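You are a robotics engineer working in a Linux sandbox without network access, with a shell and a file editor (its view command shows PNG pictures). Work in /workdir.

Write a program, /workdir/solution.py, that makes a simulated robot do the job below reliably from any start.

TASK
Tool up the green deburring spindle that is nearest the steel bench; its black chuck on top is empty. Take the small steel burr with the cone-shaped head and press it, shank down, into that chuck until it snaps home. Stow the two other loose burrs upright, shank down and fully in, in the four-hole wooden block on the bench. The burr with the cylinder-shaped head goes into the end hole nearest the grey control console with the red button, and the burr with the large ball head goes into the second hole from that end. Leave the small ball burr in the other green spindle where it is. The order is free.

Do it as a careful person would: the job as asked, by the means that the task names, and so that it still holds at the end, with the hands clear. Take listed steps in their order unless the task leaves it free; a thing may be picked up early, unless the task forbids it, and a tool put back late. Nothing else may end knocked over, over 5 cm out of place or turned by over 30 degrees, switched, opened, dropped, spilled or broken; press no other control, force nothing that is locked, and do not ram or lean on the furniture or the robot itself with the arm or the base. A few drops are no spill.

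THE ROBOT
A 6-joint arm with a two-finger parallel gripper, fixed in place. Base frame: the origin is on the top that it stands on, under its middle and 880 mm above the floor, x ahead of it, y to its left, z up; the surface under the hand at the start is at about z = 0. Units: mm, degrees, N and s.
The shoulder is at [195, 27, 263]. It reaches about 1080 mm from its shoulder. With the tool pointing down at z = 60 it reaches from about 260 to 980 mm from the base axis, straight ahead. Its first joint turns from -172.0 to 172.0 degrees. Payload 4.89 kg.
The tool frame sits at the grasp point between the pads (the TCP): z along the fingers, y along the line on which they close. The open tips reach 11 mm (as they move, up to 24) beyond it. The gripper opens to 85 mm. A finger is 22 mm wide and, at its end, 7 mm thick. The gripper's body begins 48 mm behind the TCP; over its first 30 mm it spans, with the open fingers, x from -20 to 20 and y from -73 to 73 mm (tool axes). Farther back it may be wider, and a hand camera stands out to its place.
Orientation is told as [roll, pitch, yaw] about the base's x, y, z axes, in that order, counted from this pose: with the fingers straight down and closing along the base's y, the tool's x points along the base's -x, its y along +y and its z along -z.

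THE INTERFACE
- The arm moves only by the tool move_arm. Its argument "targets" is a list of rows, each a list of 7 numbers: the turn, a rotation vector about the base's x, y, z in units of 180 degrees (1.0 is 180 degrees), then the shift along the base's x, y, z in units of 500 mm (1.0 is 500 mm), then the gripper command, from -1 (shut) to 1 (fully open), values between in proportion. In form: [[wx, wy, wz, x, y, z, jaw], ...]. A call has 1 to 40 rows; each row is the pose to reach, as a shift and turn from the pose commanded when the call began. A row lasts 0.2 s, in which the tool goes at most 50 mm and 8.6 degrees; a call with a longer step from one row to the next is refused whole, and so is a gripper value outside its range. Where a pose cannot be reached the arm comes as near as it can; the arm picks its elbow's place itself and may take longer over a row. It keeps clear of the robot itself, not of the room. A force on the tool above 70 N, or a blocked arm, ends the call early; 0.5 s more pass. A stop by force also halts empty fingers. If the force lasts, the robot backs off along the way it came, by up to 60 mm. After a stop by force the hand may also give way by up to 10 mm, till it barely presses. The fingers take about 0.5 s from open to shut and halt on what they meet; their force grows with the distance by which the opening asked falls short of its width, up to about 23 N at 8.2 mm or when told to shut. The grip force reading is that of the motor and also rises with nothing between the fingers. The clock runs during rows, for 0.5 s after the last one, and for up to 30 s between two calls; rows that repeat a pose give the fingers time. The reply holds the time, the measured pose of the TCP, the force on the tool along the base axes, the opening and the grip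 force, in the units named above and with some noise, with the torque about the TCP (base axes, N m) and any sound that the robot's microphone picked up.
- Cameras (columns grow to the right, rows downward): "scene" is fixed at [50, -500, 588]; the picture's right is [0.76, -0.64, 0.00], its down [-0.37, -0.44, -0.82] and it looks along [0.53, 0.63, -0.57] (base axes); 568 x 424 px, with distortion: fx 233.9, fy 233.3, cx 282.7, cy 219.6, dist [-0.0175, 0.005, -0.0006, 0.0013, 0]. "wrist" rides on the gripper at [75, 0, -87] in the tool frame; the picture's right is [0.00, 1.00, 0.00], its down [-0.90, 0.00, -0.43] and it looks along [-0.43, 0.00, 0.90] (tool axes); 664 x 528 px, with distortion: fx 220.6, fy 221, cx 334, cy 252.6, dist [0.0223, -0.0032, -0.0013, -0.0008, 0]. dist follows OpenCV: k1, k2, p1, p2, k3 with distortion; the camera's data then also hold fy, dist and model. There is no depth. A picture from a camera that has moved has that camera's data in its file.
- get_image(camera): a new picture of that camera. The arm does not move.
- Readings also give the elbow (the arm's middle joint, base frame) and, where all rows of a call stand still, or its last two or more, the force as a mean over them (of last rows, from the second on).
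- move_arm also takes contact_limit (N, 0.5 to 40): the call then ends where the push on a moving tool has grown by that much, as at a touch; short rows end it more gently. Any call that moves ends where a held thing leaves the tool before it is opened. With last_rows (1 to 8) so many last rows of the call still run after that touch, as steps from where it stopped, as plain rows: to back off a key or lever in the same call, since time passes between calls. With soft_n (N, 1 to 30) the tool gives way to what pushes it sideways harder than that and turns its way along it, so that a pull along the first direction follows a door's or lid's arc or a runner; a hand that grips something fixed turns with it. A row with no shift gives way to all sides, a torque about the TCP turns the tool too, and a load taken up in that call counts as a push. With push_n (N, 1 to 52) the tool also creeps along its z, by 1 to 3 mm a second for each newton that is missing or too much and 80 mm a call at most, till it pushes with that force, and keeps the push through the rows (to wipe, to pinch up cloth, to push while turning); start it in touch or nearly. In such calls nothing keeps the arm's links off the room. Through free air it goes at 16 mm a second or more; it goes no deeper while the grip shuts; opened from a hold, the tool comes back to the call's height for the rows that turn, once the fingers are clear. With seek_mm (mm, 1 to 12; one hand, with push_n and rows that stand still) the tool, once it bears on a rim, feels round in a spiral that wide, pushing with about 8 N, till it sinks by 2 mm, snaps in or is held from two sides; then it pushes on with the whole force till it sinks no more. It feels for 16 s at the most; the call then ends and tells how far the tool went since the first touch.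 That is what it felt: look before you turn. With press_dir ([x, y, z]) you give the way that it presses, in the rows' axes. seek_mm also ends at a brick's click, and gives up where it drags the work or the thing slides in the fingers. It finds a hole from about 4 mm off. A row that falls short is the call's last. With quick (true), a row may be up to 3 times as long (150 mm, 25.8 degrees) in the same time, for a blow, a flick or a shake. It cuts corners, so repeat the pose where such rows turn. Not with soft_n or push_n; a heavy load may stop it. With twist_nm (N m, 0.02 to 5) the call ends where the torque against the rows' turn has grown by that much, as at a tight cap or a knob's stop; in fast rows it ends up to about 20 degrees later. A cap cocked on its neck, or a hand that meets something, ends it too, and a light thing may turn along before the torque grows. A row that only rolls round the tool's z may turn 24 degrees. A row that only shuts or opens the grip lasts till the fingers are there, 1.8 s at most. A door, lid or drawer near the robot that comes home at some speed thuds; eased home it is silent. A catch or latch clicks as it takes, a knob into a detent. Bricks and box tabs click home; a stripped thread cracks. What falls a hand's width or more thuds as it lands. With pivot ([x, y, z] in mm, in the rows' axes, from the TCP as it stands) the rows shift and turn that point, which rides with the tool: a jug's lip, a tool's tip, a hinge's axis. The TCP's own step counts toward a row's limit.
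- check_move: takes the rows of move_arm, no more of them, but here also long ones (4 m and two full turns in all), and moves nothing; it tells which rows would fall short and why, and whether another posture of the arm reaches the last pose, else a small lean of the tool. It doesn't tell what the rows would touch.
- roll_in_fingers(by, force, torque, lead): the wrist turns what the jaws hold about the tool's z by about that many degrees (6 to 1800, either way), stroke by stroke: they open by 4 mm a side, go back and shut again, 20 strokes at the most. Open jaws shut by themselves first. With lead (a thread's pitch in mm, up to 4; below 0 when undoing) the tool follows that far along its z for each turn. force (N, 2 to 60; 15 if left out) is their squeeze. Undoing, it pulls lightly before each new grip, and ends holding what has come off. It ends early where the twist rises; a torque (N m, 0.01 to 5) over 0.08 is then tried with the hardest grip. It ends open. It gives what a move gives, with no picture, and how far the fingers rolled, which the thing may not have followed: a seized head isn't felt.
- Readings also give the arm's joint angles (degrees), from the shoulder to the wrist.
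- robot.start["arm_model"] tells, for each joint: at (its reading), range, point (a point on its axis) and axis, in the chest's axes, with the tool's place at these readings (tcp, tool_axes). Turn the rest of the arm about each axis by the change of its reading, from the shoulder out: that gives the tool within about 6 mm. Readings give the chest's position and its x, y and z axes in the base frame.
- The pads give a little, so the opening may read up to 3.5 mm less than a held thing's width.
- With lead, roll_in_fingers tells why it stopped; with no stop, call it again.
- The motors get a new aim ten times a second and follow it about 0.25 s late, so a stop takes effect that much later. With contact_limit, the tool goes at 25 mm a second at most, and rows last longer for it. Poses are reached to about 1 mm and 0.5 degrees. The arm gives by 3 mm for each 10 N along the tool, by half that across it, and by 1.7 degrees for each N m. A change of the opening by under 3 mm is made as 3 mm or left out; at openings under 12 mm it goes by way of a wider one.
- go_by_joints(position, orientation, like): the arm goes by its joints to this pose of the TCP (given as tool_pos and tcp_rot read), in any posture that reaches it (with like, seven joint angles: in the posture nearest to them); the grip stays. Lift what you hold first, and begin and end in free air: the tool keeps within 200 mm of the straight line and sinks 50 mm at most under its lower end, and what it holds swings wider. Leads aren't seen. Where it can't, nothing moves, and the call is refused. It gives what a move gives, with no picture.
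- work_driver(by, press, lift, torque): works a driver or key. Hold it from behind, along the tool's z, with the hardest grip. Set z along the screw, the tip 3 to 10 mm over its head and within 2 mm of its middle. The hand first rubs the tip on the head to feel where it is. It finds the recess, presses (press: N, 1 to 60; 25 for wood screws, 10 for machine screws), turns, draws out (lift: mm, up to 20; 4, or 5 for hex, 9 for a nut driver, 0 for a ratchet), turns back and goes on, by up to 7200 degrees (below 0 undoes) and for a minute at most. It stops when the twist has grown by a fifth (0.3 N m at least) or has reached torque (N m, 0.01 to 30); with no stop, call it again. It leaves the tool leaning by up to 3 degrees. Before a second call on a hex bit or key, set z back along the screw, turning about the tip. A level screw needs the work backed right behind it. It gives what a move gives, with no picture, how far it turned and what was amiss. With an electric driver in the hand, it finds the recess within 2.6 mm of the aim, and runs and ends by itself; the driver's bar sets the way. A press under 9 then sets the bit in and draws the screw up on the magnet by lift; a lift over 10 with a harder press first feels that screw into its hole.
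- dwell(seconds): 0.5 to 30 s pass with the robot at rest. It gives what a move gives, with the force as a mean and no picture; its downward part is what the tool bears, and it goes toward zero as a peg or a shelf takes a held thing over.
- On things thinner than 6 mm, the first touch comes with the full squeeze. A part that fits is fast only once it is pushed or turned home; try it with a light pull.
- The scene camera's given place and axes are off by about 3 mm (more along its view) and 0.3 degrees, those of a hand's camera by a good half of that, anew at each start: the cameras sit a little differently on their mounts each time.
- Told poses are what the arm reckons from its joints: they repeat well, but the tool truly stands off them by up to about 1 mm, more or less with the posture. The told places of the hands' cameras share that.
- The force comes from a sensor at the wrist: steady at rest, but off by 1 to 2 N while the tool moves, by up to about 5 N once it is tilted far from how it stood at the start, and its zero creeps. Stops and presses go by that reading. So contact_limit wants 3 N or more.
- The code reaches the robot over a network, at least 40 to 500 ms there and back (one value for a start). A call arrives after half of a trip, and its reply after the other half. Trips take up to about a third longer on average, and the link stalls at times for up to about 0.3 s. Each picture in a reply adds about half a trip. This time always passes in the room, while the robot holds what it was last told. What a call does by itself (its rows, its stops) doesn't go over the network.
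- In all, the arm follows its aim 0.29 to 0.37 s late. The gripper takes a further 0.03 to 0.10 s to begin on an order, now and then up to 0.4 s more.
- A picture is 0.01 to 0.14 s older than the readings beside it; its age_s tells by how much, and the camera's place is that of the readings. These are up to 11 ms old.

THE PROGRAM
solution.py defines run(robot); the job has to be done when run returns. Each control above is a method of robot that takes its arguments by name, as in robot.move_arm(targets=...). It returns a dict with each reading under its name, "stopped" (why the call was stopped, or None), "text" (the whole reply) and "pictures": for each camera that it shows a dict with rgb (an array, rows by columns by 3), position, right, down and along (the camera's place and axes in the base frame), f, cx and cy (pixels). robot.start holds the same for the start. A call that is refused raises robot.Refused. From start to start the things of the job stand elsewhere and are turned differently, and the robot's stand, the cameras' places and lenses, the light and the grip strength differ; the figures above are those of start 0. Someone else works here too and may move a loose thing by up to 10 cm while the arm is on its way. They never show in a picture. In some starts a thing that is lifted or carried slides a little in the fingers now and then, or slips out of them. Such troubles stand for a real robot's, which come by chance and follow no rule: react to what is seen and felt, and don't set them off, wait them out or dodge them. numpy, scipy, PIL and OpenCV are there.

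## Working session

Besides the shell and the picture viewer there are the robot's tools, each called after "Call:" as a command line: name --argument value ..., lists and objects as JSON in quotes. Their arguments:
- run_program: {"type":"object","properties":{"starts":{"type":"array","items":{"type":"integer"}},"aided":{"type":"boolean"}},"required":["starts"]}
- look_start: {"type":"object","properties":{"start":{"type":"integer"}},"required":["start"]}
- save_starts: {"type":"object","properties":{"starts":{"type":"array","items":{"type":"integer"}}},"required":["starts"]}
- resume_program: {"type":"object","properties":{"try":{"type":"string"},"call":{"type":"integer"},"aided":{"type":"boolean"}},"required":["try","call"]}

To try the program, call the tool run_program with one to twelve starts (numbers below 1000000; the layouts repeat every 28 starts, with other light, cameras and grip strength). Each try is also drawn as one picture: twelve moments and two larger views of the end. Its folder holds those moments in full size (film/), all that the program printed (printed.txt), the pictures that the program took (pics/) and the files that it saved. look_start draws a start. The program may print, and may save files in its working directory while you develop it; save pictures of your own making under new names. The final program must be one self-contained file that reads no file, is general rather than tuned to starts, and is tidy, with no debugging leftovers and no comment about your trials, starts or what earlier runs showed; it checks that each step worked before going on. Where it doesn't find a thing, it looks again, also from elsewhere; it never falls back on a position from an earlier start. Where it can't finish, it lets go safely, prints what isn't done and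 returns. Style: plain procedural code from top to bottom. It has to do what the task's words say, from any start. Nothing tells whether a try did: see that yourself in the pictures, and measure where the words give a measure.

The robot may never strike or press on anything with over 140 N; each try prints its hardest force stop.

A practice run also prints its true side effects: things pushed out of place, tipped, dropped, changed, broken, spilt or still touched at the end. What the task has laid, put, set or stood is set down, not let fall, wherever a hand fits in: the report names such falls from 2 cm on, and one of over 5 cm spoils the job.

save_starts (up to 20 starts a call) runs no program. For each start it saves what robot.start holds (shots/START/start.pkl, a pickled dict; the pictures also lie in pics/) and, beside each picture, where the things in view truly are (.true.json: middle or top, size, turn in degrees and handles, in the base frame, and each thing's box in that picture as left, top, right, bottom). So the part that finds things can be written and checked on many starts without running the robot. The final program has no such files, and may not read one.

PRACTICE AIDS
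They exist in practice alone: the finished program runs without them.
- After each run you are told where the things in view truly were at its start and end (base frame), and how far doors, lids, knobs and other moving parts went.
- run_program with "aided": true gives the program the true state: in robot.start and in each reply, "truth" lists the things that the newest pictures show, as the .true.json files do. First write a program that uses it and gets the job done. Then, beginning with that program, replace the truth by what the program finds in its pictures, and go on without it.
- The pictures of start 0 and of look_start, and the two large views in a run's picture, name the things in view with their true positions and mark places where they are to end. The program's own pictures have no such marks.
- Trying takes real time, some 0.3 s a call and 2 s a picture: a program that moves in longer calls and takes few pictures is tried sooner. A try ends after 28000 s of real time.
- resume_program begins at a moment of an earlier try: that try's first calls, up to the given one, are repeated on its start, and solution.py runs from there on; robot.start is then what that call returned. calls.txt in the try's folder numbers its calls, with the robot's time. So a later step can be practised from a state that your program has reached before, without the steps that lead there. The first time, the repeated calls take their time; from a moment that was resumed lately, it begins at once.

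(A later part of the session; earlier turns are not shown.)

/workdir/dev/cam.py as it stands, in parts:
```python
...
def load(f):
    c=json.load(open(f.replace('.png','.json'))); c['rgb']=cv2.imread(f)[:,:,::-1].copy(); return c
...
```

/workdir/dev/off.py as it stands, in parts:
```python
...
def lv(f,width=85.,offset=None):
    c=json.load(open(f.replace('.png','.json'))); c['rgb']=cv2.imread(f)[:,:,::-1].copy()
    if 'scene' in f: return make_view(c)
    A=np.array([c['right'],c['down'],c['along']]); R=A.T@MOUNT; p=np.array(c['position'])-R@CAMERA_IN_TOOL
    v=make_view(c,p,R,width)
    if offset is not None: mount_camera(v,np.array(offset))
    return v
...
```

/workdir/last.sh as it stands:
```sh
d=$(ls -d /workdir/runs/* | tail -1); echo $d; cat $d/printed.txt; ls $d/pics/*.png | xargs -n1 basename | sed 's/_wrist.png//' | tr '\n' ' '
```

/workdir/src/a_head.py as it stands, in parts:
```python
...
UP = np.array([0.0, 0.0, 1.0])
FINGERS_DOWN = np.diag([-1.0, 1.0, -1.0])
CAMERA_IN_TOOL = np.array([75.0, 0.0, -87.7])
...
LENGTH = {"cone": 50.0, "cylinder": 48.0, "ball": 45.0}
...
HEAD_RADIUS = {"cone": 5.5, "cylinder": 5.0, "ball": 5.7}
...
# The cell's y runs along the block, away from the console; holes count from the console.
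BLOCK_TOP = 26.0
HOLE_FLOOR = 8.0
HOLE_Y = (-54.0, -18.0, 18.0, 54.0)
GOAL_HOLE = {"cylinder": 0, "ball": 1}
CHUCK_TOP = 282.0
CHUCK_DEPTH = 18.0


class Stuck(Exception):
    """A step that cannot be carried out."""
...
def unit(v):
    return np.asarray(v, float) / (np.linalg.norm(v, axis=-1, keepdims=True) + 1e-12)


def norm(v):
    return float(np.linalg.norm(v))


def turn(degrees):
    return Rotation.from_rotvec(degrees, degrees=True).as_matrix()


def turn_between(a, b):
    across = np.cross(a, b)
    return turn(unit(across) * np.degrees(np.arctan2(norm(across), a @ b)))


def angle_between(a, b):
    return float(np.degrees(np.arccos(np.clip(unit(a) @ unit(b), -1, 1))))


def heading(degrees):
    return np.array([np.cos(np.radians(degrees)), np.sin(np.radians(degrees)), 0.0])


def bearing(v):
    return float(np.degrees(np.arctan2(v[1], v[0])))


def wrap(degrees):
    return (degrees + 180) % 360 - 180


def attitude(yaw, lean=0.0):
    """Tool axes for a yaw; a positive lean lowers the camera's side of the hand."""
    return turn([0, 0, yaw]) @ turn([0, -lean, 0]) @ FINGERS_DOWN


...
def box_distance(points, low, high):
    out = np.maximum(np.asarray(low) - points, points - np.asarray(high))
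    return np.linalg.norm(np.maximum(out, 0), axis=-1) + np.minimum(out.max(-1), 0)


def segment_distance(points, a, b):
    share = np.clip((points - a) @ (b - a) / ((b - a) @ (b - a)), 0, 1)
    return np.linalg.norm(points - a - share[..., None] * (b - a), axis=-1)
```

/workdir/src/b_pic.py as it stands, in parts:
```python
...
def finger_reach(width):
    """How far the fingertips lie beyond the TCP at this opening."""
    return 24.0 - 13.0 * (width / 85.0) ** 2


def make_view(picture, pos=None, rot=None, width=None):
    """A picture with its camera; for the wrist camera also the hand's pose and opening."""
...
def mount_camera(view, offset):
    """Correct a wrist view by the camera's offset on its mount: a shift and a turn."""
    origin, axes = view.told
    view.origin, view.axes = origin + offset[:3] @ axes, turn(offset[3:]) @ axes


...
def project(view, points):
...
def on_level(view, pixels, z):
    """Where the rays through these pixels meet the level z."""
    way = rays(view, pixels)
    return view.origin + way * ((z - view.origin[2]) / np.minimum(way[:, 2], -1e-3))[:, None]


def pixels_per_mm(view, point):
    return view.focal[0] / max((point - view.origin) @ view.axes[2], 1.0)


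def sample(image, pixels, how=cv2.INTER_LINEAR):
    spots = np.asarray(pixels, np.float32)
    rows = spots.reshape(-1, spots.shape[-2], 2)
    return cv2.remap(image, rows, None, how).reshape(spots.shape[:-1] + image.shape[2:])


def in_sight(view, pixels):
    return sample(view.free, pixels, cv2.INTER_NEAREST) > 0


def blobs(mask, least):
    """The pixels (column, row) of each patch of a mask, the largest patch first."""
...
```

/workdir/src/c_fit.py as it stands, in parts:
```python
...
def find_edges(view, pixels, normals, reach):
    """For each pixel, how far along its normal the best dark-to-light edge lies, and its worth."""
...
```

```bash
bash /workdir/last.sh | cut -c1-110 | head -18
```

```text
/workdir/runs/009_start2
m [-0.3  0.2  0.1] [-0.3  0.2  0.1] [0.1, 0.0, -0.1] [0.9, 0.8, 0.3] None
m [-0.3  0.3 -0.8] [-0.3  0.3  0.2] [0.1, 0.0, -0.1] [0.6, 0.5, 0.5] None
m [-0.3  0.2 -2. ] [-0.3  0.2  0. ] [0.1, 0.0, -0.1] [0.3, -0.2, 0.5] None
m [-0.3  0.4 -3. ] [-0.3  0.4  0. ] [0.1, 0.0, -0.1] [0.4, 0.4, 0.7] None
m [-0.1  0.2 -7.9] [-0.1  0.2  0.1] [0.1, 0.0, -0.1] [0.2, 0.3, 0.4] None
m [  0.1   0.3 -12.5] [0.1 0.3 0.5] [0.1, 0.0, -0.1] [0.2, -0.1, 0.3] None
m [-0.2  0.5 -8.1] [-0.2  0.5 -0.1] [0.1, 0.0, -0.1] [0.4, -0.8, -0.5] None
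m [ -0.2   0.4 -12.9] [-0.2  0.4  0.1] [0.1, 0.0, -0.1] [1.1, 1.1, -0.6] None
m [ -0.2   0.4 -12.9] [-0.5  0.4  0.1] [0.1, 0.0, -0.1] [0.7, 0.9, -0.6] None
m [  0.4  -0.3 -12.8] [-0.2 -0.3  0.2] [0.1, 0.0, -0.1] [0.9, 0.9, 0.0] None
m [  1.3   0.  -12.9] [0.4 0.  0.1] [0.1, 0.0, -0.1] [0.5, 1.1, 0.1] None
m [  1.2  -0.1 -12.9] [ 0.6 -0.1  0.1] [0.1, 0.0, -0.1] [0.8, 1.1, 0.2] None
m [  0.3  -0.6 -12.9] [ 0.  -0.6  0.1] [0.1, 0.0, -0.1] [1.1, 0.7, 0.0] None
m [  0.3  -0.6 -12.9] [ 0.3 -0.6  0.1] [0.1, 0.0, -0.1] [1.1, 0.8, 0.1] None
m [0.2 0.1 0.3] [0.2 0.1 0.3] [0.1, 0.0, -0.1] [-0.1, 0.6, 0.0] None
m [  0.1   0.2 -12.9] [0.1 0.2 0.1] [0.1, 0.0, -0.1] [-0.4, -0.1, 0.1] None
c [  0.1   0.5 -18.5] [0.1 0.5 6.5] [0.1, 0.0, -0.1] [0.5, 0.8, 0.4] stopped in row 8: the force on the tool c
```

```bash
cd /workdir; sed -i 's/^BLOCK_TOP = 26.0/BLOCK_TOP = 28.0/' src/a_head.py
cat > src/d_room.py <<'E'
# ---------------------------------------------------------------- the arm and the room

def measure_arm(model, chest):
    """The arm's link lengths from its model."""
    points, across = np.array(model["point"], float), np.array(model["axis"][1], float)
    links = np.diff(np.vstack([points, model["tcp"]]), axis=0)
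    flat = np.linalg.norm(links - np.outer(links @ across, across), axis=1)
    wrist = np.array(model["tool_axes"][2], float)
    return Record(root=points[0] + chest, upper=flat[2], fore=flat[3],
                  shoulder_out=(points[1] - points[0]) @ across,
                  fore_out=(points[4] - points[0]) @ across,
                  wrist_out=(points[5] - points[0]) @ across,
                  wrist=norm(links[5] - (links[5] @ wrist) * wrist),
                  tool=(links[5] + links[6]) @ wrist)


def wrist_frame(arm, pos, along):
    """The wrist's middle, the axis of the arm's bending joints and that of the fifth joint."""
    middle = pos - arm.tool * along
    out = middle - arm.root
    swing = np.degrees(np.arcsin(min(arm.wrist_out / max(norm(out[:2]), 1.0), 1.0)))
    across = heading(bearing(out) - swing + 90)
    return middle, across, unit(np.cross(across, along))


def wrist_roll(arm, pos, rot):
    """The angle of the last joint in this pose."""
    fifth = wrist_frame(arm, pos, rot[:, 2])[2]
    return float(np.degrees(np.arctan2(np.cross(fifth, rot[:, 0]) @ rot[:, 2], fifth @ rot[:, 0])))


def arm_balls(arm, pos, rot):
    """Balls (middles, radii) that cover the wrist and the arm, and the room left in the joints."""
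    along = rot[:, 2]
    middle, across, fifth = wrist_frame(arm, pos, along)
    second = middle + arm.wrist * fifth
    first = second - (arm.wrist_out - arm.fore_out) * across
    hub = arm.root + arm.fore_out * across
    span = min(norm(first - hub), arm.upper + arm.fore - 1)
    way = unit(first - hub)
    run = (span ** 2 + arm.upper ** 2 - arm.fore ** 2) / (2 * span)
    elbow = hub + run * way + np.sqrt(max(arm.upper ** 2 - run ** 2, 0)) * np.cross(way, across)
    out = (arm.shoulder_out - arm.fore_out) * across
    links = [(pos - 135 * along, middle - 15 * along, 40, 7), (middle, second + 15 * fifth, 42, 6),
             (second, first - 15 * across, 42, 7), (first, elbow, 46, 12),
             (elbow + out, hub + out, 62, 12)]
    middles = np.vstack([np.linspace(a, b, count) for a, b, _, count in links])
    radii = np.concatenate([np.full(count, radius) for _, _, radius, count in links])
    room = min(norm((middle - arm.root)[:2]) - 190, (span - 190) / 2,
               (arm.upper + arm.fore - 40 - norm(first - hub)) / 2,
               66 - abs(angle_between(across, along) - 90), 170 - abs(wrist_roll(arm, pos, rot)) + 6)
    return middles, radii, room, (hub + out, elbow + out)


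def hand_boxes(width):
    """The hand as boxes in the tool frame; the first four are the fingers' ends."""
    half, reach = width / 2, finger_reach(width)
    right = [((-11, half, reach - 38), (11, half + 7, reach)),
             ((-11, half + 7, reach - 38), (11, half + 14, reach - 3)),
             ((-17, half, reach - 70), (17, half + 23, reach - 36))]
    for share in np.linspace(0, 1, 5):
        y = half + 25 + share * (40 - 0.38 * width)
        z = reach - 46 - share * 38
        right.append(((-17, 0, z - 16), (17, y, z)))
    boxes = []
    for low, high in right:
        boxes += [(low, high), ((low[0], -high[1], low[2]), (high[0], -low[1], high[2]))]
    boxes += [((-20, -52, -100), (20, 52, -48)), ((-36, -22, -135), (36, 22, -97)),
              ((-58, -22, -126), (-36, 22, -77)), ((60, -17, -120), (101, 17, -82)),
              ((36, -9, -131), (75, 9, -103))]
    return np.array(boxes, float)


def hand_shape(job, width):
    """The hand's boxes, points on their edges, and which of those lie on the fingers' ends."""
    width = round(width)
    if width not in job.hands:
        boxes, points, ends = hand_boxes(width), [], []
        for index, (low, high) in enumerate(boxes):
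            counts = np.ceil((high - low) / 12).astype(int) + 1
            grid = np.indices(counts).reshape(3, -1).T
            grid = grid[((grid == 0) | (grid == counts - 1)).sum(1) >= 2]
            points.append(low + grid / (counts - 1) * (high - low))
            ends.append(np.full(len(grid), index < 4))
        job.hands[width] = boxes, np.vstack(points), np.concatenate(ends)
    return job.hands[width]


def to_cell(job, points):
    return (points - job.origin) @ job.frame


def from_cell(job, points):
    return job.origin + np.asarray(points, float) @ job.frame.T


def hole_mouth(job, index):
    return from_cell(job, [0, HOLE_Y[index], BLOCK_TOP])


def burr_balls(burr):
    """Balls (middles, radii) that cover a burr."""
    along = np.arange(3, LENGTH[burr.kind] - 3, 3.0)
    radii = np.where(along > 31, HEAD_RADIUS[burr.kind] + 0.5, 3.0)
    return burr.tip + along[:, None] * burr.axis, radii


def furniture_gap(job, points):
    """How far each point is from the furniture and the robot's foot, less the berth they get."""
    local = to_cell(job, points)
    gap = np.minimum(box_distance(points, (-260, -200, -10), (150, 200, 32)) - 3,
                     segment_distance(points, job.arm.root * [1, 1, 0], job.arm.root) - 85)
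    for low, high, berth in job.furniture.values():
        gap = np.minimum(gap, box_distance(local, low, high) - berth)
    return gap


def clearance(job, pos, rot, width, ignore=None, carried=None):
    """The least room to spare around the hand, the arm and a carried burr in this pose."""
    boxes, points, ends = hand_shape(job, width)
    points = pos + points @ rot.T
    middles, radii, room, upper_arm = arm_balls(job.arm, pos, rot)
    gaps = [room, furniture_gap(job, points).min(), points[~ends, 2].min() - 3,
            (furniture_gap(job, middles[:7]) - radii[:7]).min() - 2,
            (furniture_gap(job, middles[7:32]) - radii[7:32]).min() - 10,
            (middles[:, 2] - radii).min() - 20,
            segment_distance(points[::5], *upper_arm).min() - 80,
            (segment_distance(middles[:13], *upper_arm) - radii[:13]).min() - 70]
    others = [burr_balls(burr) for kind, burr in job.burrs.items() if kind != ignore]
    for spots, sizes in others:
        local = (spots - pos) @ rot
        gaps.append((box_distance(local[:, None], boxes[:, 0], boxes[:, 1]).min(1) - sizes).min() - 1.5)
        gaps.append((np.linalg.norm(middles - spots[-1], axis=1) - radii).min() - 15)
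    if carried is not None:
        spots, sizes = burr_balls(carried)
        spots = pos + spots @ rot.T
        gaps += [(furniture_gap(job, spots) - sizes).min() - 3, (spots[:, 2] - sizes).min() - 3]
        gaps += [np.linalg.norm(spots[:, None] - other, axis=2).min() - 16 for other, _ in others]
    return float(min(gaps))


def between(job, start, end, share):
    """A pose on the way between two; the last joint turns evenly, so it stays in its range."""
    pos = start[0] + share * (end[0] - start[0])
    swing = Rotation.from_matrix(turn_between(start[1][:, 2], end[1][:, 2])).as_rotvec(degrees=True)
    along = turn(share * swing) @ start[1][:, 2]
    rolls = [wrist_roll(job.arm, *pose) for pose in (start, end)]
    x = turn(along * (rolls[0] + share * (rolls[1] - rolls[0]))) @ wrist_frame(job.arm, pos, along)[2]
    return pos, np.column_stack([x, np.cross(along, x), along])


def way_length(job, start, end, stride, twist):
    """How many steps of this stride and twist lead from one pose to the other."""
    roll = wrap(bearing(wrist_frame(job.arm, end[0], end[1][:, 2])[1])
                - bearing(wrist_frame(job.arm, start[0], start[1][:, 2])[1]))
    roll -= wrist_roll(job.arm, *end) - wrist_roll(job.arm, *start)
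    swing = angle_between(start[1][:, 2], end[1][:, 2])
    return max(norm(end[0] - start[0]) / stride, (abs(roll) + swing) / twist)


def way_clearance(job, poses, width, enough=-np.inf, **options):
    """The least clearance on the way through these poses; it gives up below enough."""
    least = np.inf
    for start, end in zip(poses, poses[1:]):
        count = int(way_length(job, start, end, 10, 5)) + 1
        for share in np.linspace(1, 0, count, endpoint=False):
            least = min(least, clearance(job, *between(job, start, end, share), width, **options))
            if least < enough:
                return least
    return least


def plan_route(job, goal, width):
    """The lowest of a few routes to the goal that keeps clear of everything."""
    start = job.pos, job.rot
    options = dict(carried=job.held)
    routes = [[start, goal]]
    for level in (70, 110, 160, 230, 300, 350, 400):
        raised = [(np.r_[pos[:2], max(pos[2], level)], rot) for pos, rot in (start, goal)]
        routes.append([start, *raised, goal])
        for place in ((-40, 50), (-90, 20), (30, 90)):
            spot = from_cell(job, [*place, level])
            routes.append([start, raised[0], (spot, start[1]), (spot, goal[1]), raised[1], goal])
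            upright = turn_between(goal[1][:, 2], -UP) @ goal[1]
            routes.append([start, raised[0], (spot, upright), raised[1], goal])
    ends = min(clearance(job, *pose, width, **options) for pose in (start, goal))
    for wanted in (min(ends - 0.5, 10), min(ends - 2, 4), min(ends - 3, 0)):
        for route in routes:
            if way_clearance(job, route, width, wanted, **options) >= wanted:
                return route[1:]
    raise Stuck("no clear way for the arm")


E
cat > src/e_move.py <<'E'
# ---------------------------------------------------------------- moving and looking

def take_readings(job, reply):
    job.pos = np.array(reply["tool_pos"], float)
    job.rot = Rotation.from_euler("xyz", reply["tcp_rot"], degrees=True).as_matrix() @ FINGERS_DOWN
    job.width = float(reply["gripper_width"])
    job.force = np.array(reply["wrist_force"], float)
    job.text = reply["text"]


def rows_for(job, poses):
    """Rows of move_arm for these poses, counted from the pose last commanded."""
    return [[*(Rotation.from_matrix(rot @ job.aim[1].T).as_rotvec() / np.pi).tolist(),
             *((pos - job.aim[0]) / 500).tolist(), job.opening / 42.5 - 1] for pos, rot in poses]


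def send(job, poses, **options):
    """Run through poses, one to a row. Tells whether the arm was stopped on the way."""
    while poses:
        count = 1
        while (count < min(len(poses), 40)
               and Rotation.from_matrix(poses[count][1] @ job.aim[1].T).magnitude() < 2.8):
            count += 1
        reply = job.robot.move_arm(targets=rows_for(job, poses[:count]), **options)
        take_readings(job, reply)
        job.stopped = reply["stopped"]
        if job.stopped:
            job.aim = job.pos, job.rot
            return True
        job.aim, poses = poses[count - 1], poses[count:]
    return False


def glide(job, route, stride=30.0):
    """Go through the route's poses, starting and ending each leg gently."""
    poses, start = [], job.aim
    for end in route:
        length = way_length(job, start, end, stride, 5)
        if length > 0.003:
            count = int(np.ceil(1.4 * length)) + (length > 0.2)
            steps = np.linspace(0, 1, count + 1)[1:]
            poses += [between(job, start, end, share)
                      for share in steps - 0.35 * np.sin(2 * np.pi * steps) / (2 * np.pi)]
            start = end
    if send(job, poses + [route[-1]]):
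        raise Stuck(f"the arm was stopped: {job.stopped}")
    if norm(job.pos - job.aim[0]) > 1.5 and norm(job.force) < 4:
        job.aim = job.pos, job.rot


def travel(job, pos, rot):
    """Go to a pose by a clear route."""
    glide(job, plan_route(job, (pos, rot), job.width), 22.0 if job.held else 32.0)


def settle(job, pos, rot, point=np.zeros(3), within=0.25):
    """Go to a pose close by, and trim until this point of the tool is where it should be."""
    glide(job, [(pos, rot)], 12.0)
    for _ in range(5):
        miss = pos + rot @ point - job.pos - job.rot @ point
        if norm(miss[:2]) < within and abs(miss[2]) < 0.6:
            break
        send(job, [(job.aim[0] + 0.8 * miss, job.aim[1])] * 2)


def feel(job, shift, limit=3.0, stride=1.5):
    """Shift the tool until it touches something. Tells whether it did."""
    count = int(np.ceil(norm(shift) / stride))
    poses = [(job.aim[0] + shift * share, job.aim[1]) for share in np.linspace(0, 1, count + 1)[1:]]
    return send(job, poses, contact_limit=limit)


def set_jaws(job, opening):
    job.opening = float(opening)
    send(job, [job.aim] * 4)


def look(job):
    """A wrist picture from where the arm stands."""
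    view = make_view(job.robot.get_image(camera="wrist")["pictures"]["wrist"],
                     job.pos, job.rot, job.width)
    mount_camera(view, job.mount)
    return view


def in_reach(job, pos, rot):
    """Whether the robot itself finds this pose reachable."""
    count = int(way_length(job, job.aim, (pos, rot), 120, 25)) + 1
    over = (np.r_[pos[:2], max(pos[2], job.pos[2])], rot)
    poses = [between(job, job.aim, over, share) for share in np.linspace(0, 1, count + 1)[1:]]
    try:
        return "every row is in reach" in job.robot.check_move(
            targets=rows_for(job, poses + [(pos, rot)]))["text"]
    except job.robot.Refused:
        return False


def look_from(job, place, yaw):
    """A picture with the camera at this place, or a little higher, and near this yaw."""
    for rise in (0, 30, 70, 120, 200):
        for swing in (0, 15, -15, 30, -30, 50, -50, 75, -75, 110, -110):
            rot = attitude(yaw + swing)
            pos = place + rise * UP - rot @ CAMERA_IN_TOOL
            if clearance(job, pos, rot, job.width, carried=job.held) > 10:
                travel(job, pos, rot)
                return [look(job)]
    return []


E
cat > dev/t2.py <<'E'
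from off import *
import pickle
def truth(s):
    T={}
    for c in ['scene','wrist']:
        for t in json.load(open(f'/workdir/shots/{s}/pics/000_{c}.true.json'))['things']: T.setdefault(t['name'],t)
    return T
if __name__=='__main__':
  for s in range(0,40,2):
    T=truth(s); h4=np.array(T['fourth burr hole']['top']);h3=np.array(T['third burr hole']['top']); y=unit(h3-h4); F=np.column_stack([np.cross(y,UP),y,UP]); O=(h4+54*y)*[1,1,0]
    for c in ('wrist','scene'):
        v=lv(f'/workdir/shots/{s}/pics/000_{c}.png')
        hsv=cv2.cvtColor(cv2.GaussianBlur(v.rgb,(0,0),.8).astype(np.float32)/255,cv2.COLOR_RGB2HSV)
        P=O+np.array([[11,0,28],[158,271,55],[-200,-200,3],[30,-435,255],[-60,60,0]])@F.T
        uv=project(v,P); ok=in_sight(v,uv)
        print(s,c[0],' | '.join(f'{h[0]:4.0f} {h[1]:.2f} {h[2]:.2f}' if o else ' '*14 for h,o in zip(sample(hsv,uv),ok)))
E
cd dev; python3 t2.py
```

```text
0 w   29 0.45 0.59 |   99 0.32 0.28 |  139 0.36 0.49 |  357 0.63 0.88 |  255 0.07 0.64
0 s   29 0.35 0.74 |  106 0.26 0.34 |                |                |  237 0.11 0.82
2 w   30 0.45 0.64 |  278 0.27 0.11 |                |                |  308 0.03 0.68
2 s   30 0.50 0.65 |   87 0.31 0.32 |                |  358 0.75 1.00 |  284 0.04 0.70
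4 w                |  298 0.34 0.07 |                |                |               
4 s   30 0.49 0.69 |   52 0.19 0.31 |                |  359 0.66 0.99 |  324 0.05 0.70
6 w   31 0.50 0.70 |                |  122 0.35 0.51 |                |   12 0.09 0.73
6 s   28 0.53 0.66 |   45 0.49 0.39 |  115 0.35 0.52 |    1 0.80 0.74 |   13 0.13 0.71
8 w   30 0.36 0.63 |   99 0.36 0.34 |  139 0.34 0.63 |  355 0.56 0.88 |  240 0.06 0.74
8 s   31 0.39 0.72 |   98 0.36 0.35 |  137 0.32 0.72 |  355 0.46 0.98 |  252 0.05 0.87
10 w   29 0.43 0.73 |  278 0.40 0.11 |  133 0.37 0.58 |                |  295 0.05 0.76
10 s   27 0.30 0.70 |  205 0.37 0.82 |  136 0.37 0.58 |                |  262 0.05 0.77
12 w   30 0.42 0.76 |  255 0.20 0.16 |                |                |  244 0.06 0.91
12 s   26 0.43 0.80 |   69 0.24 0.36 |                |  358 0.63 1.00 |  337 0.10 0.80
14 w   28 0.45 0.50 |   93 0.30 0.20 |  141 0.35 0.48 |  357 0.73 0.83 |  242 0.08 0.60
14 s   28 0.48 0.55 |  276 0.34 0.10 |  131 0.34 0.50 |  358 0.72 0.91 |  289 0.06 0.60
16 w   28 0.44 0.63 |  276 0.24 0.11 |                |                |  326 0.05 0.64
16 s   32 0.46 0.69 |   97 0.32 0.35 |                |  358 0.67 1.00 |  241 0.05 0.73
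18 w   32 0.44 0.68 |  270 0.26 0.15 |                |                |  269 0.04 0.73
18 s   32 0.54 0.66 |   68 0.22 0.26 |                |  359 0.68 0.96 |  346 0.03 0.69
20 w   29 0.44 0.56 |  274 0.25 0.11 |                |                |  320 0.04 0.60
20 s   28 0.54 0.60 |   80 0.33 0.29 |                |                |  347 0.07 0.61
22 w   29 0.44 0.81 |                |  131 0.34 0.65 |                |  329 0.04 0.84
22 s   32 0.36 0.88 |   28 0.07 0.35 |  128 0.37 0.70 |    0 0.49 0.98 |   20 0.05 0.94
24 w   28 0.37 0.71 |  101 0.31 0.36 |  144 0.34 0.68 |                |  245 0.09 0.84
24 s   32 0.43 0.58 |  100 0.36 0.26 |  143 0.36 0.56 |  356 0.66 0.85 |  233 0.09 0.69
26 w   30 0.47 0.66 |   76 0.14 0.39 |                |                |  291 0.04 0.69
26 s   30 0.48 0.72 |   94 0.36 0.33 |  134 0.31 0.60 |  357 0.72 1.00 |  275 0.05 0.75
28 w   25 0.48 0.90 |  319 0.31 0.11 |                |                |   10 0.13 0.94
28 s   28 0.51 0.77 |   70 0.27 0.37 |                |                |  342 0.08 0.76
30 w   31 0.46 0.67 |   97 0.33 0.34 |  135 0.34 0.62 |  358 0.65 1.00 |  247 0.04 0.73
30 s   28 0.50 0.60 |   93 0.31 0.31 |  135 0.37 0.51 |                |  277 0.05 0.62
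32 w   30 0.51 0.65 |   93 0.38 0.30 |  131 0.33 0.56 |  358 0.63 0.95 |  306 0.05 0.67
32 s   27 0.43 0.61 |   85 0.39 0.27 |  124 0.31 0.52 |  359 0.75 0.92 |  350 0.08 0.63
34 w   33 0.44 0.67 |                |  134 0.36 0.56 |                |  259 0.03 0.72
34 s   30 0.41 0.68 |   68 0.39 0.21 |  134 0.35 0.56 |  358 0.67 0.78 |  297 0.03 0.74
36 w   29 0.42 0.80 |  300 0.24 0.10 |  132 0.37 0.68 |  357 0.36 0.99 |  303 0.04 0.88
36 s   29 0.44 0.58 |   94 0.38 0.29 |  133 0.35 0.53 |  358 0.53 0.89 |  274 0.04 0.63
38 w   28 0.44 0.66 |                |  144 0.36 0.60 |  355 0.60 0.99 |  243 0.09 0.79
38 s   33 0.30 0.62 |  251 0.39 0.11 |  149 0.44 0.57 |  353 0.63 0.81 |  224 0.15 0.88
```

```bash
cd /workdir; cat > src/f_find.py <<'E'
# ---------------------------------------------------------------- finding the fixed things

def colour_mask(view, low, high, vivid, bright):
    """Pixels of this range of hues, once the picture's greys have been made neutral."""
    if not hasattr(view, "hsv"):
        rgb = cv2.GaussianBlur(view.rgb.astype(np.float32), (0, 0), 0.6)
        greys = (view.grey > np.percentile(view.grey, 60)) & (np.ptp(rgb, axis=2) < 0.25 * view.grey)
        white = np.median(rgb[greys], axis=0) if greys.any() else np.full(3, 160, np.float32)
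        view.hsv = cv2.cvtColor(rgb / white, cv2.COLOR_RGB2HSV)
    hue, saturation, value = np.moveaxis(view.hsv, 2, 0)
    return ((hue - low) % 360 < high - low) & (saturation > vivid) & (value > bright) & (view.free > 0)


def block_guesses(view):
    """Wooden patches of about the block's size, as (middle, bearing), the likeliest first."""
    wood = cv2.morphologyEx(colour_mask(view, 18, 44, 0.3, 0.4).astype(np.uint8),
                            cv2.MORPH_CLOSE, np.ones((3, 3), np.uint8))
    guesses = []
    for pixels in blobs(wood, 60):
        spots = on_level(view, pixels, BLOCK_TOP - 4)[:, :2]
        middle, sizes, slant = cv2.minAreaRect(spots.astype(np.float32))
        if 220 < norm(middle) < 900 and 85 < max(sizes) < 210 and 25 < min(sizes) < 100:
            misfit = abs(max(sizes) - 153) + abs(min(sizes) - 48)
            guesses.append((misfit, np.array([*middle, 0.0]), slant + 90 * (sizes[1] > sizes[0])))
    return [guess[1:] for guess in sorted(guesses, key=lambda guess: guess[0])]


def hole_merit(view, middles, rim=5.6):
    """How much each place looks like a dark hole of about 7 mm in a lighter, level face."""
    ring = np.array([heading(degrees) for degrees in range(0, 360, 30)])
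    inside = sample(view.grey, project(view, middles[:, None] + 1.4 * ring[::2])).mean(1)
    pixels = project(view, middles[:, None] + rim * ring)
    around = np.sort(sample(view.grey, pixels), axis=1)[:, 1]
    return (around - inside) / (around + inside + 10) * in_sight(view, pixels).all(1)


def level_grid(reach, step):
    marks = np.arange(-reach, reach + step / 2, step)
    return np.array([[x, y, 0.0] for x in marks for y in marks])


def find_hole(view, guess, reach, radius):
    """The middle of the open hole within reach of the guess, on the guess's level, or None."""
    middles = guess + level_grid(reach, 0.5)
    merit = hole_merit(view, middles)
    if merit.max() < 0.15:
        return None
    middle, grown = middles[merit.argmax()], 0.0
    ring = np.array([heading(degrees) for degrees in range(0, 360, 12)])
    for search in (2, 1.2, 1):
        points = middle + (radius + grown) * ring
        pixels = project(view, points)
        along = project(view, points + 0.1 * np.cross(UP, ring)) - pixels
        normals = unit(along[:, ::-1] * [1, -1])
        normals *= np.sign((normals * (pixels - pixels.mean(0))).sum(1))[:, None]
        gap, worth = find_edges(view, pixels, normals, search)
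        slope = np.array([((project(view, points + 0.1 * way) - pixels) * normals).sum(1) / 0.1
                          for way in ([1, 0, 0] * np.ones((1, 3)), np.eye(3)[1], ring)]).T
        change = np.linalg.solve((slope.T * worth) @ slope + 0.1 * np.eye(3), (slope.T * worth) @ gap)
        middle, grown = middle + [*change[:2], 0], grown + change[2]
    if worth.mean() < 0.8 or np.sqrt(np.mean((gap - slope @ change) ** 2)) > 0.4 or abs(grown) > 0.9:
        return None
    return middle


def set_cell(job, origin, along):
    job.origin = np.array([origin[0], origin[1], 0.0])
    job.frame = turn([0, 0, along - 90])


def high_look(job, place, yaw):
    """A picture from above all the furniture, with the hand over this place."""
    out = (place - job.arm.root) * [1, 1, 0]
    pos = job.arm.root * [1, 1, 0] + unit(out) * max(norm(out), 270) + 400 * UP
    yaw = bearing(out) - 20 + np.clip(wrap(yaw - bearing(out) + 20), -150, 150)
    if norm(pos - job.pos) > 1:
        half = (pos + job.pos) / 2 - job.arm.root * [1, 1, 0]
        half[:2] *= max(1, 300 / norm(half[:2]))
        glide(job, [between(job, job.aim, (2 * (half + job.arm.root * [1, 1, 0]) - job.aim[0],
                                           job.aim[1]), 0.5)], 40.0) if False else None
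    glide(job, [(pos, attitude(yaw))], 40.0)
    return look(job)


def find_block(job, views):
    """Find the block from above; views are added to as the search goes on."""
    tried = []
    for sweep in range(9):
        for middle, along in [guess for view in views[::-1] for guess in block_guesses(view)]:
            if any(norm(middle - other) < 40 for other in tried):
                continue
            tried.append(middle)
            views.append(high_look(job, middle + 40 * unit(middle), bearing(middle)))
            for seen, along in block_guesses(views[-1]):
                if norm(seen - middle) < 120:
                    return seen, along
        # Look around from where the hand is, then from farther to the robot's right.
        out = job.pos - job.arm.root
        place = job.pos if sweep % 3 < 2 else job.arm.root + 400 * heading(max(bearing(out) - 35, -80))
        views.append(high_look(job, place, bearing(out) - 20 + (110, -110, 0)[sweep % 3]))
        views.append(make_view(job.robot.get_image(camera="scene")["pictures"]["scene"]))
    raise Stuck("the wooden block was not found")


def red_buttons(view, middle):
    """Red buttons on a yellow collar, as places on the console's level, near the block."""
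    collar = cv2.dilate(colour_mask(view, 42, 66, 0.45, 0.5).astype(np.uint8), np.ones((7, 7), np.uint8))
    places = [on_level(view, pixels.mean(0), 255.0)[0]
              for pixels in blobs(colour_mask(view, -20, 12, 0.35, 0.5), 20)
              if collar[pixels[:, 1], pixels[:, 0]].sum() > 4]
    return [place for place in places if 300 < norm((place - middle)[:2]) < 600]


def green_spindles(view):
    """Places of olive green bodies with black bellows on top."""
    places = []
    for pixels in blobs(colour_mask(view, 72, 120, 0.2, 0.15), 40):
        place = on_level(view, pixels.mean(0), 62.0)[0]
        area = len(pixels) / pixels_per_mm(view, place) ** 2
        top = project(view, place * [1, 1, 0] + level_grid(15, 15) + 135 * UP)
        dark = np.median(sample(view.hsv[..., 2], top))
        if 700 < area < 14000 and dark < 0.4 and in_sight(view, top).all():
            places.append(place * [1, 1, 0])
    return places


def survey_cell(job, views):
    """Find the block, the console's end of it and the spindle that is nearest the bench."""
    middle, along = find_block(job, views)
    for shift in (None, 130, -130, 260, -260):
        if shift is not None:
            across = along + 90 * np.sign(heading(along + 90) @ middle)
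            views.append(high_look(job, middle + shift * heading(along) + 30 * heading(across), across))
        buttons = [place for view in views for place in red_buttons(view, middle)
                   if abs((place - middle) @ heading(along + 90)) < 130]
        spindles = [place for view in views for place in green_spindles(view)
                    if norm(place - middle) < 480]
        if buttons and len(spindles) > 1:
            break
    if not buttons:
        raise Stuck("the console with the red button was not found")
    button = np.median(buttons, axis=0)
    set_cell(job, middle, along + 180 * ((button - middle) @ heading(along) > 0))
    job.furniture = {"block": ((-21, -76, 0), (21, 76, BLOCK_TOP + 1), 1.0),
                     "console": ((-36, -530, 0), (96, -104, 222), 5.0),
                     "switches": ((-66, -510, 50), (-36, -126, 185), 8.0),
                     "button": ((-5, -480, 220), (65, -390, 270), 15.0),
                     "spindle frame": ((100, 70, 0), (900, 480, 25), 10.0),
                     "fence": ((60, 450, 0), (1500, 1500, 2000), 20.0)}
    job.spindle = np.median(spindles, axis=0) if spindles else None
    if spindles:
        mark_spindle(job, job.spindle, 25.0)
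    mark_tray(job, views)


def mark_spindle(job, place, doubt):
    x, y, _ = to_cell(job, place)
    job.furniture["spindle"] = ((x - 75, y - 48, 0), (x + 48, y + 48, 160), doubt + 5)
    job.furniture["nose"] = ((x - 17, y - 17, 0), (x + 17, y + 17, CHUCK_TOP - 17), doubt + 2)
    job.furniture["chuck"] = ((x - 9, y - 9, 0), (x + 9, y + 9, CHUCK_TOP), doubt)


def mark_tray(job, views):
    """Keep clear of the green tray, as far as its rim is seen to reach."""
    corners = []
    for view in views:
        for pixels in blobs(colour_mask(view, 120, 165, 0.2, 0.3), 2500)[:1]:
            spots = to_cell(job, on_level(view, pixels, 40.0))
            eye = to_cell(job, view.origin)
            corners.append((np.percentile(spots[:, :2], 99.7, axis=0), eye[:2]))
    if corners:
        near = np.max([np.where(corner > eye, corner, corner - 0.1 * (eye - corner))
                       for corner, eye in corners], axis=0)
        job.furniture["tray"] = ((near[0] - 270, near[1] - 410, 0), (*near, 42), 4.0)


def locate_holes(job):
    """Fix the block by its holes, seen from several sides, and with it the camera's mounting."""
    yaw = bearing(job.frame[:, 0])
    views = look_from(job, from_cell(job, [-50, 25, 200]), yaw)
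    places = np.array([[0, y, BLOCK_TOP] for y in HOLE_Y])
    shifts, best = level_grid(14, 1.0), (0.0,)
    for swing in np.arange(-7, 7.5, 0.7) if views else ():
        holes = from_cell(job, places @ turn([0, 0, swing]).T)
        merit = np.sort([hole_merit(views[0], hole + shifts) for hole in holes], axis=0)[1:].mean(0)
        best = max(best, (merit.max(), swing, merit.argmax()))
    if best[0] < 0.1:
        raise Stuck("the block's holes were not found")
    set_cell(job, job.origin + shifts[best[2]], yaw + 90 + best[1])
    for place, swing in (((60, 15, 170), 180), ((0, 85, 165), -90), ((-65, 10, 160), 0),
                         ((-15, 10, 165), 0)):
        views += look_from(job, from_cell(job, place), yaw + swing)
    sightings = [(view, index, project(view, hole)) for view in views for index in range(4)
                 for hole in [find_hole(view, hole_mouth(job, index), 4, HOLE_RADIUS)]
                 if hole is not None]
    if len(sightings) < 6:
        raise Stuck("the block's holes were not seen well enough")
    origin, along = job.origin, bearing(job.frame[:, 1])

    def misfit(numbers):
        set_cell(job, origin[:2] + numbers[6:8], along + numbers[8])
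        for view in views:
            mount_camera(view, numbers[:6])
        misses = [project(view, hole_mouth(job, index)) - pixel for view, index, pixel in sightings]
        return np.r_[np.ravel(misses) / 0.25, numbers[:3] / 1.5, numbers[3:6] / 0.15]
    numbers = least_squares(misfit, np.zeros(9), loss="soft_l1", f_scale=2.0).x
    misfit(numbers)
    job.mount = numbers[:6]
    return views


def locate_chuck(job):
    """Find the open bore of the spindle's chuck; gives its mouth."""
    if job.spindle is None:
        raise Stuck("the green spindle was not found")
    yaw = chuck_yaw(job)
    guess, views = job.spindle + CHUCK_TOP * UP, []
    for places in (((-60, 30, 170), (-30, -35, 170)), ((-90, -20, 200), (-10, 20, 190))):
        for place in places:
            views += look_from(job, guess + turn([0, 0, yaw]) @ place, yaw)
        middles = guess + level_grid(50, 1.0)
        merit = np.sort([hole_merit(view, middles) for view in views], axis=0)[-2]
        if merit.max() > 0.15:
            mouth = middles[merit.argmax()]
            mark_spindle(job, mouth, 2.0)
            found = [find_hole(view, mouth, 2, BORE_RADIUS)
                     for place in ((-45, 0, 130), (-15, 0, 130))
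                     for view in look_from(job, mouth + turn([0, 0, yaw]) @ place, yaw)]
            found = [hole for hole in found if hole is not None]
            if found:
                return np.mean(found, axis=0)
    raise Stuck("the open bore of the chuck was not found")


def chuck_yaw(job):
    """The yaw at the chuck: the camera looks past it at the bare bench."""
    return bearing(job.origin - job.spindle) - 30 * np.sign(to_cell(job, job.spindle)[1])


E
python3 - <<'E'
s=open('/workdir/src/f_find.py').read()
a=s.index("    if norm(pos - job.pos) > 1:"); b=s.index("    glide(job, [(pos, attitude(yaw))], 40.0)")
s=s[:a]+s[b:]
s=s.replace("([1, 0, 0] * np.ones((1, 3)), np.eye(3)[1], ring)","(*np.eye(3)[:2], ring)")
open('/workdir/src/f_find.py','w').write(s)
s=open('/workdir/src/a_head.py').read()
s=s.replace("HOLE_FLOOR = 8.0\n","HOLE_FLOOR = 8.0\nHOLE_RADIUS = 3.5\n").replace("CHUCK_DEPTH = 18.0\n","CHUCK_DEPTH = 18.0\nBORE_RADIUS = 3.2\n")
open('/workdir/src/a_head.py','w').write(s)
E
cat > dev/t3.py <<'E'
from t2 import *
for s in range(0,40):
    T=truth(s); h4=np.array(T['fourth burr hole']['top']);h3=np.array(T['third burr hole']['top']); y=unit(h3-h4); F=np.column_stack([np.cross(y,UP),y,UP]); O=(h4+54*y)*[1,1,0]
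    L=f'{s}'
    for c in ('wrist','scene'):
        v=lv(f'/workdir/shots/{s}/pics/000_{c}.png')
        f=lambda P:[((p-O)@F)[:2].round().astype(int).tolist() for p in P]
        L+=f" | B{f([g[0] for g in block_guesses(v)])} R{f(red_buttons(v,O))} S{f(green_spindles(v))}"
    print(L)
E
cd dev; python3 t3.py
```

```text
0 | B[[-1, -1]] R[[28, -428]] S[[150, 255]] | B[[-7, -5]] R[] S[[144, 251]]
1 | B[[6, 0]] R[[34, -417]] S[[506, 257], [169, 233]] | B[[2, 3]] R[] S[]
2 | B[[2, -2]] R[] S[[151, 239]] | B[[0, 2]] R[[28, -434]] S[[151, 256], [513, 273]]
3 | B[[-2, 1]] R[] S[[488, 285]] | B[[2, 13]] R[[34, -419]] S[[507, 301], [154, 298]]
4 | B[] R[] S[[488, 267]] | B[[-4, 5], [224, 920], [349, 880]] R[[25, -432]] S[[152, 266], [518, 280]]
5 | B[[0, 0], [373, 893]] R[[29, -431]] S[[149, 253]] | B[[3, 2]] R[] S[[157, 252]]
6 | B[[1, 1]] R[[35, -406]] S[] | B[[-8, -9], [-205, 1163], [-370, 1088]] R[[38, -450]] S[[158, 254], [528, 272]]
7 | B[[0, 1]] R[[29, -432]] S[] | B[[-125, 1049], [-12, 1]] R[[19, -428]] S[[163, 265], [532, 279]]
8 | B[[-6, 0]] R[[24, -431]] S[[151, 261]] | B[[-4, 8], [30, 1043]] R[[27, -428]] S[[168, 269], [550, 293]]
9 | B[[-3, 1]] R[[26, -430]] S[[146, 251]] | B[[-3, 2]] R[[29, -429]] S[[145, 254], [501, 271]]
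10 | B[[2, 4]] R[] S[[487, 259]] | B[[-15, 7]] R[] S[[540, 307]]
11 | B[[0, -2]] R[] S[[494, 266]] | B[[-3, 2]] R[] S[[147, 249], [501, 263]]
12 | B[[2, 1], [424, 921]] R[] S[[145, 245], [506, 259]] | B[[-8, -1], [243, 1017]] R[[24, -436]] S[[145, 257], [504, 271]]
13 | B[[-4, 0], [450, 822]] R[[28, -434]] S[[146, 256]] | B[[-3, -3], [353, 855]] R[[27, -438]] S[[151, 255], [514, 271]]
14 | B[[-3, -1]] R[[28, -437]] S[[155, 262]] | B[[-3, -9]] R[[29, -438]] S[[149, 233]]
15 | B[[-6, -1]] R[] S[] | B[[-1, 1], [-584, 1079]] R[[30, -437]] S[[506, 267], [156, 248]]
16 | B[[0, -1]] R[] S[[493, 264]] | B[[-3, -2]] R[[36, -436]] S[[150, 255], [513, 272]]
17 | B[[-3, 0]] R[] S[[154, 262]] | B[[-10, 7]] R[[31, -426]] S[[153, 270], [520, 291]]
18 | B[[-1, 2]] R[] S[[148, 242]] | B[[-1, -2]] R[[28, -438]] S[[156, 262], [520, 275]]
19 | B[[3, -1]] R[] S[[486, 282]] | B[[1, 4]] R[[30, -432]] S[[152, 257], [512, 270]]
20 | B[[0, -1]] R[] S[[147, 241]] | B[[-1, 3]] R[] S[[515, 274], [152, 257]]
21 | B[[-3, -3]] R[] S[] | B[[1, -3]] R[] S[[151, 246]]
22 | B[[-2, 2]] R[] S[] | B[[-12, -3], [167, 1164]] R[[24, -439]] S[[532, 265], [118, 241]]
23 | B[[-3, -2], [376, 842]] R[[27, -433]] S[[150, 255]] | B[[-2, 8]] R[] S[[156, 270], [521, 284]]
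24 | B[[-5, 3]] R[[14, -409]] S[[149, 264]] | B[[3, 0], [-90, 1078]] R[[35, -436]] S[[162, 260], [525, 272]]
25 | B[[-7, 2]] R[] S[] | B[[2, -1]] R[[27, -431]] S[]
26 | B[[0, 0]] R[[35, -408]] S[[147, 247]] | B[[1, 1], [267, 1088]] R[[30, -430]] S[[147, 251], [504, 270]]
27 | B[[-5, 1]] R[] S[] | B[[-2, 5], [228, 992]] R[[31, -434]] S[[152, 265], [515, 282]]
28 | B[[1, 1]] R[] S[[495, 270]] | B[[-1, 4]] R[] S[[148, 258], [511, 275]]
29 | B[[-1, 0]] R[[23, -405]] S[[496, 269], [139, 244]] | B[[-6, 4], [-71, 1089]] R[[25, -428]] S[[148, 259], [510, 276]]
30 | B[[-3, 2]] R[[25, -427]] S[[149, 255]] | B[[0, -3]] R[] S[[154, 245]]
31 | B[[-2, -1]] R[] S[[144, 246]] | B[[0, 4]] R[[34, -428]] S[[149, 259], [506, 277]]
32 | B[[-1, 0], [437, 823]] R[[29, -431]] S[[149, 255]] | B[[-7, -3]] R[[23, -436]] S[[141, 249], [500, 261]]
33 | B[[0, 0]] R[] S[[147, 241]] | B[[-3, 8]] R[] S[[497, 269], [150, 252]]
34 | B[[-4, 2]] R[[14, -413]] S[] | B[[-10, -2], [-412, 1033]] R[[30, -434]] S[[164, 265], [530, 279]]
35 | B[[4, 13]] R[] S[[480, 303], [189, 281]] | B[[1, 3]] R[[31, -432]] S[[498, 256], [170, 248]]
36 | B[[3, 2]] R[[36, -416]] S[[482, 303]] | B[[-9, 5]] R[[25, -428]] S[[169, 274], [530, 286]]
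37 | B[[-3, 2]] R[[28, -427]] S[[147, 255]] | B[[0, 2]] R[[31, -431]] S[[150, 256], [511, 274]]
38 | B[[-1, 3]] R[[30, -428]] S[] | B[[-3, 3]] R[[24, -434]] S[]
39 | B[[2, 4]] R[[31, -432]] S[[155, 254]] | B[[-5, -2], [-425, 1003]] R[] S[[152, 262], [514, 279]]
```

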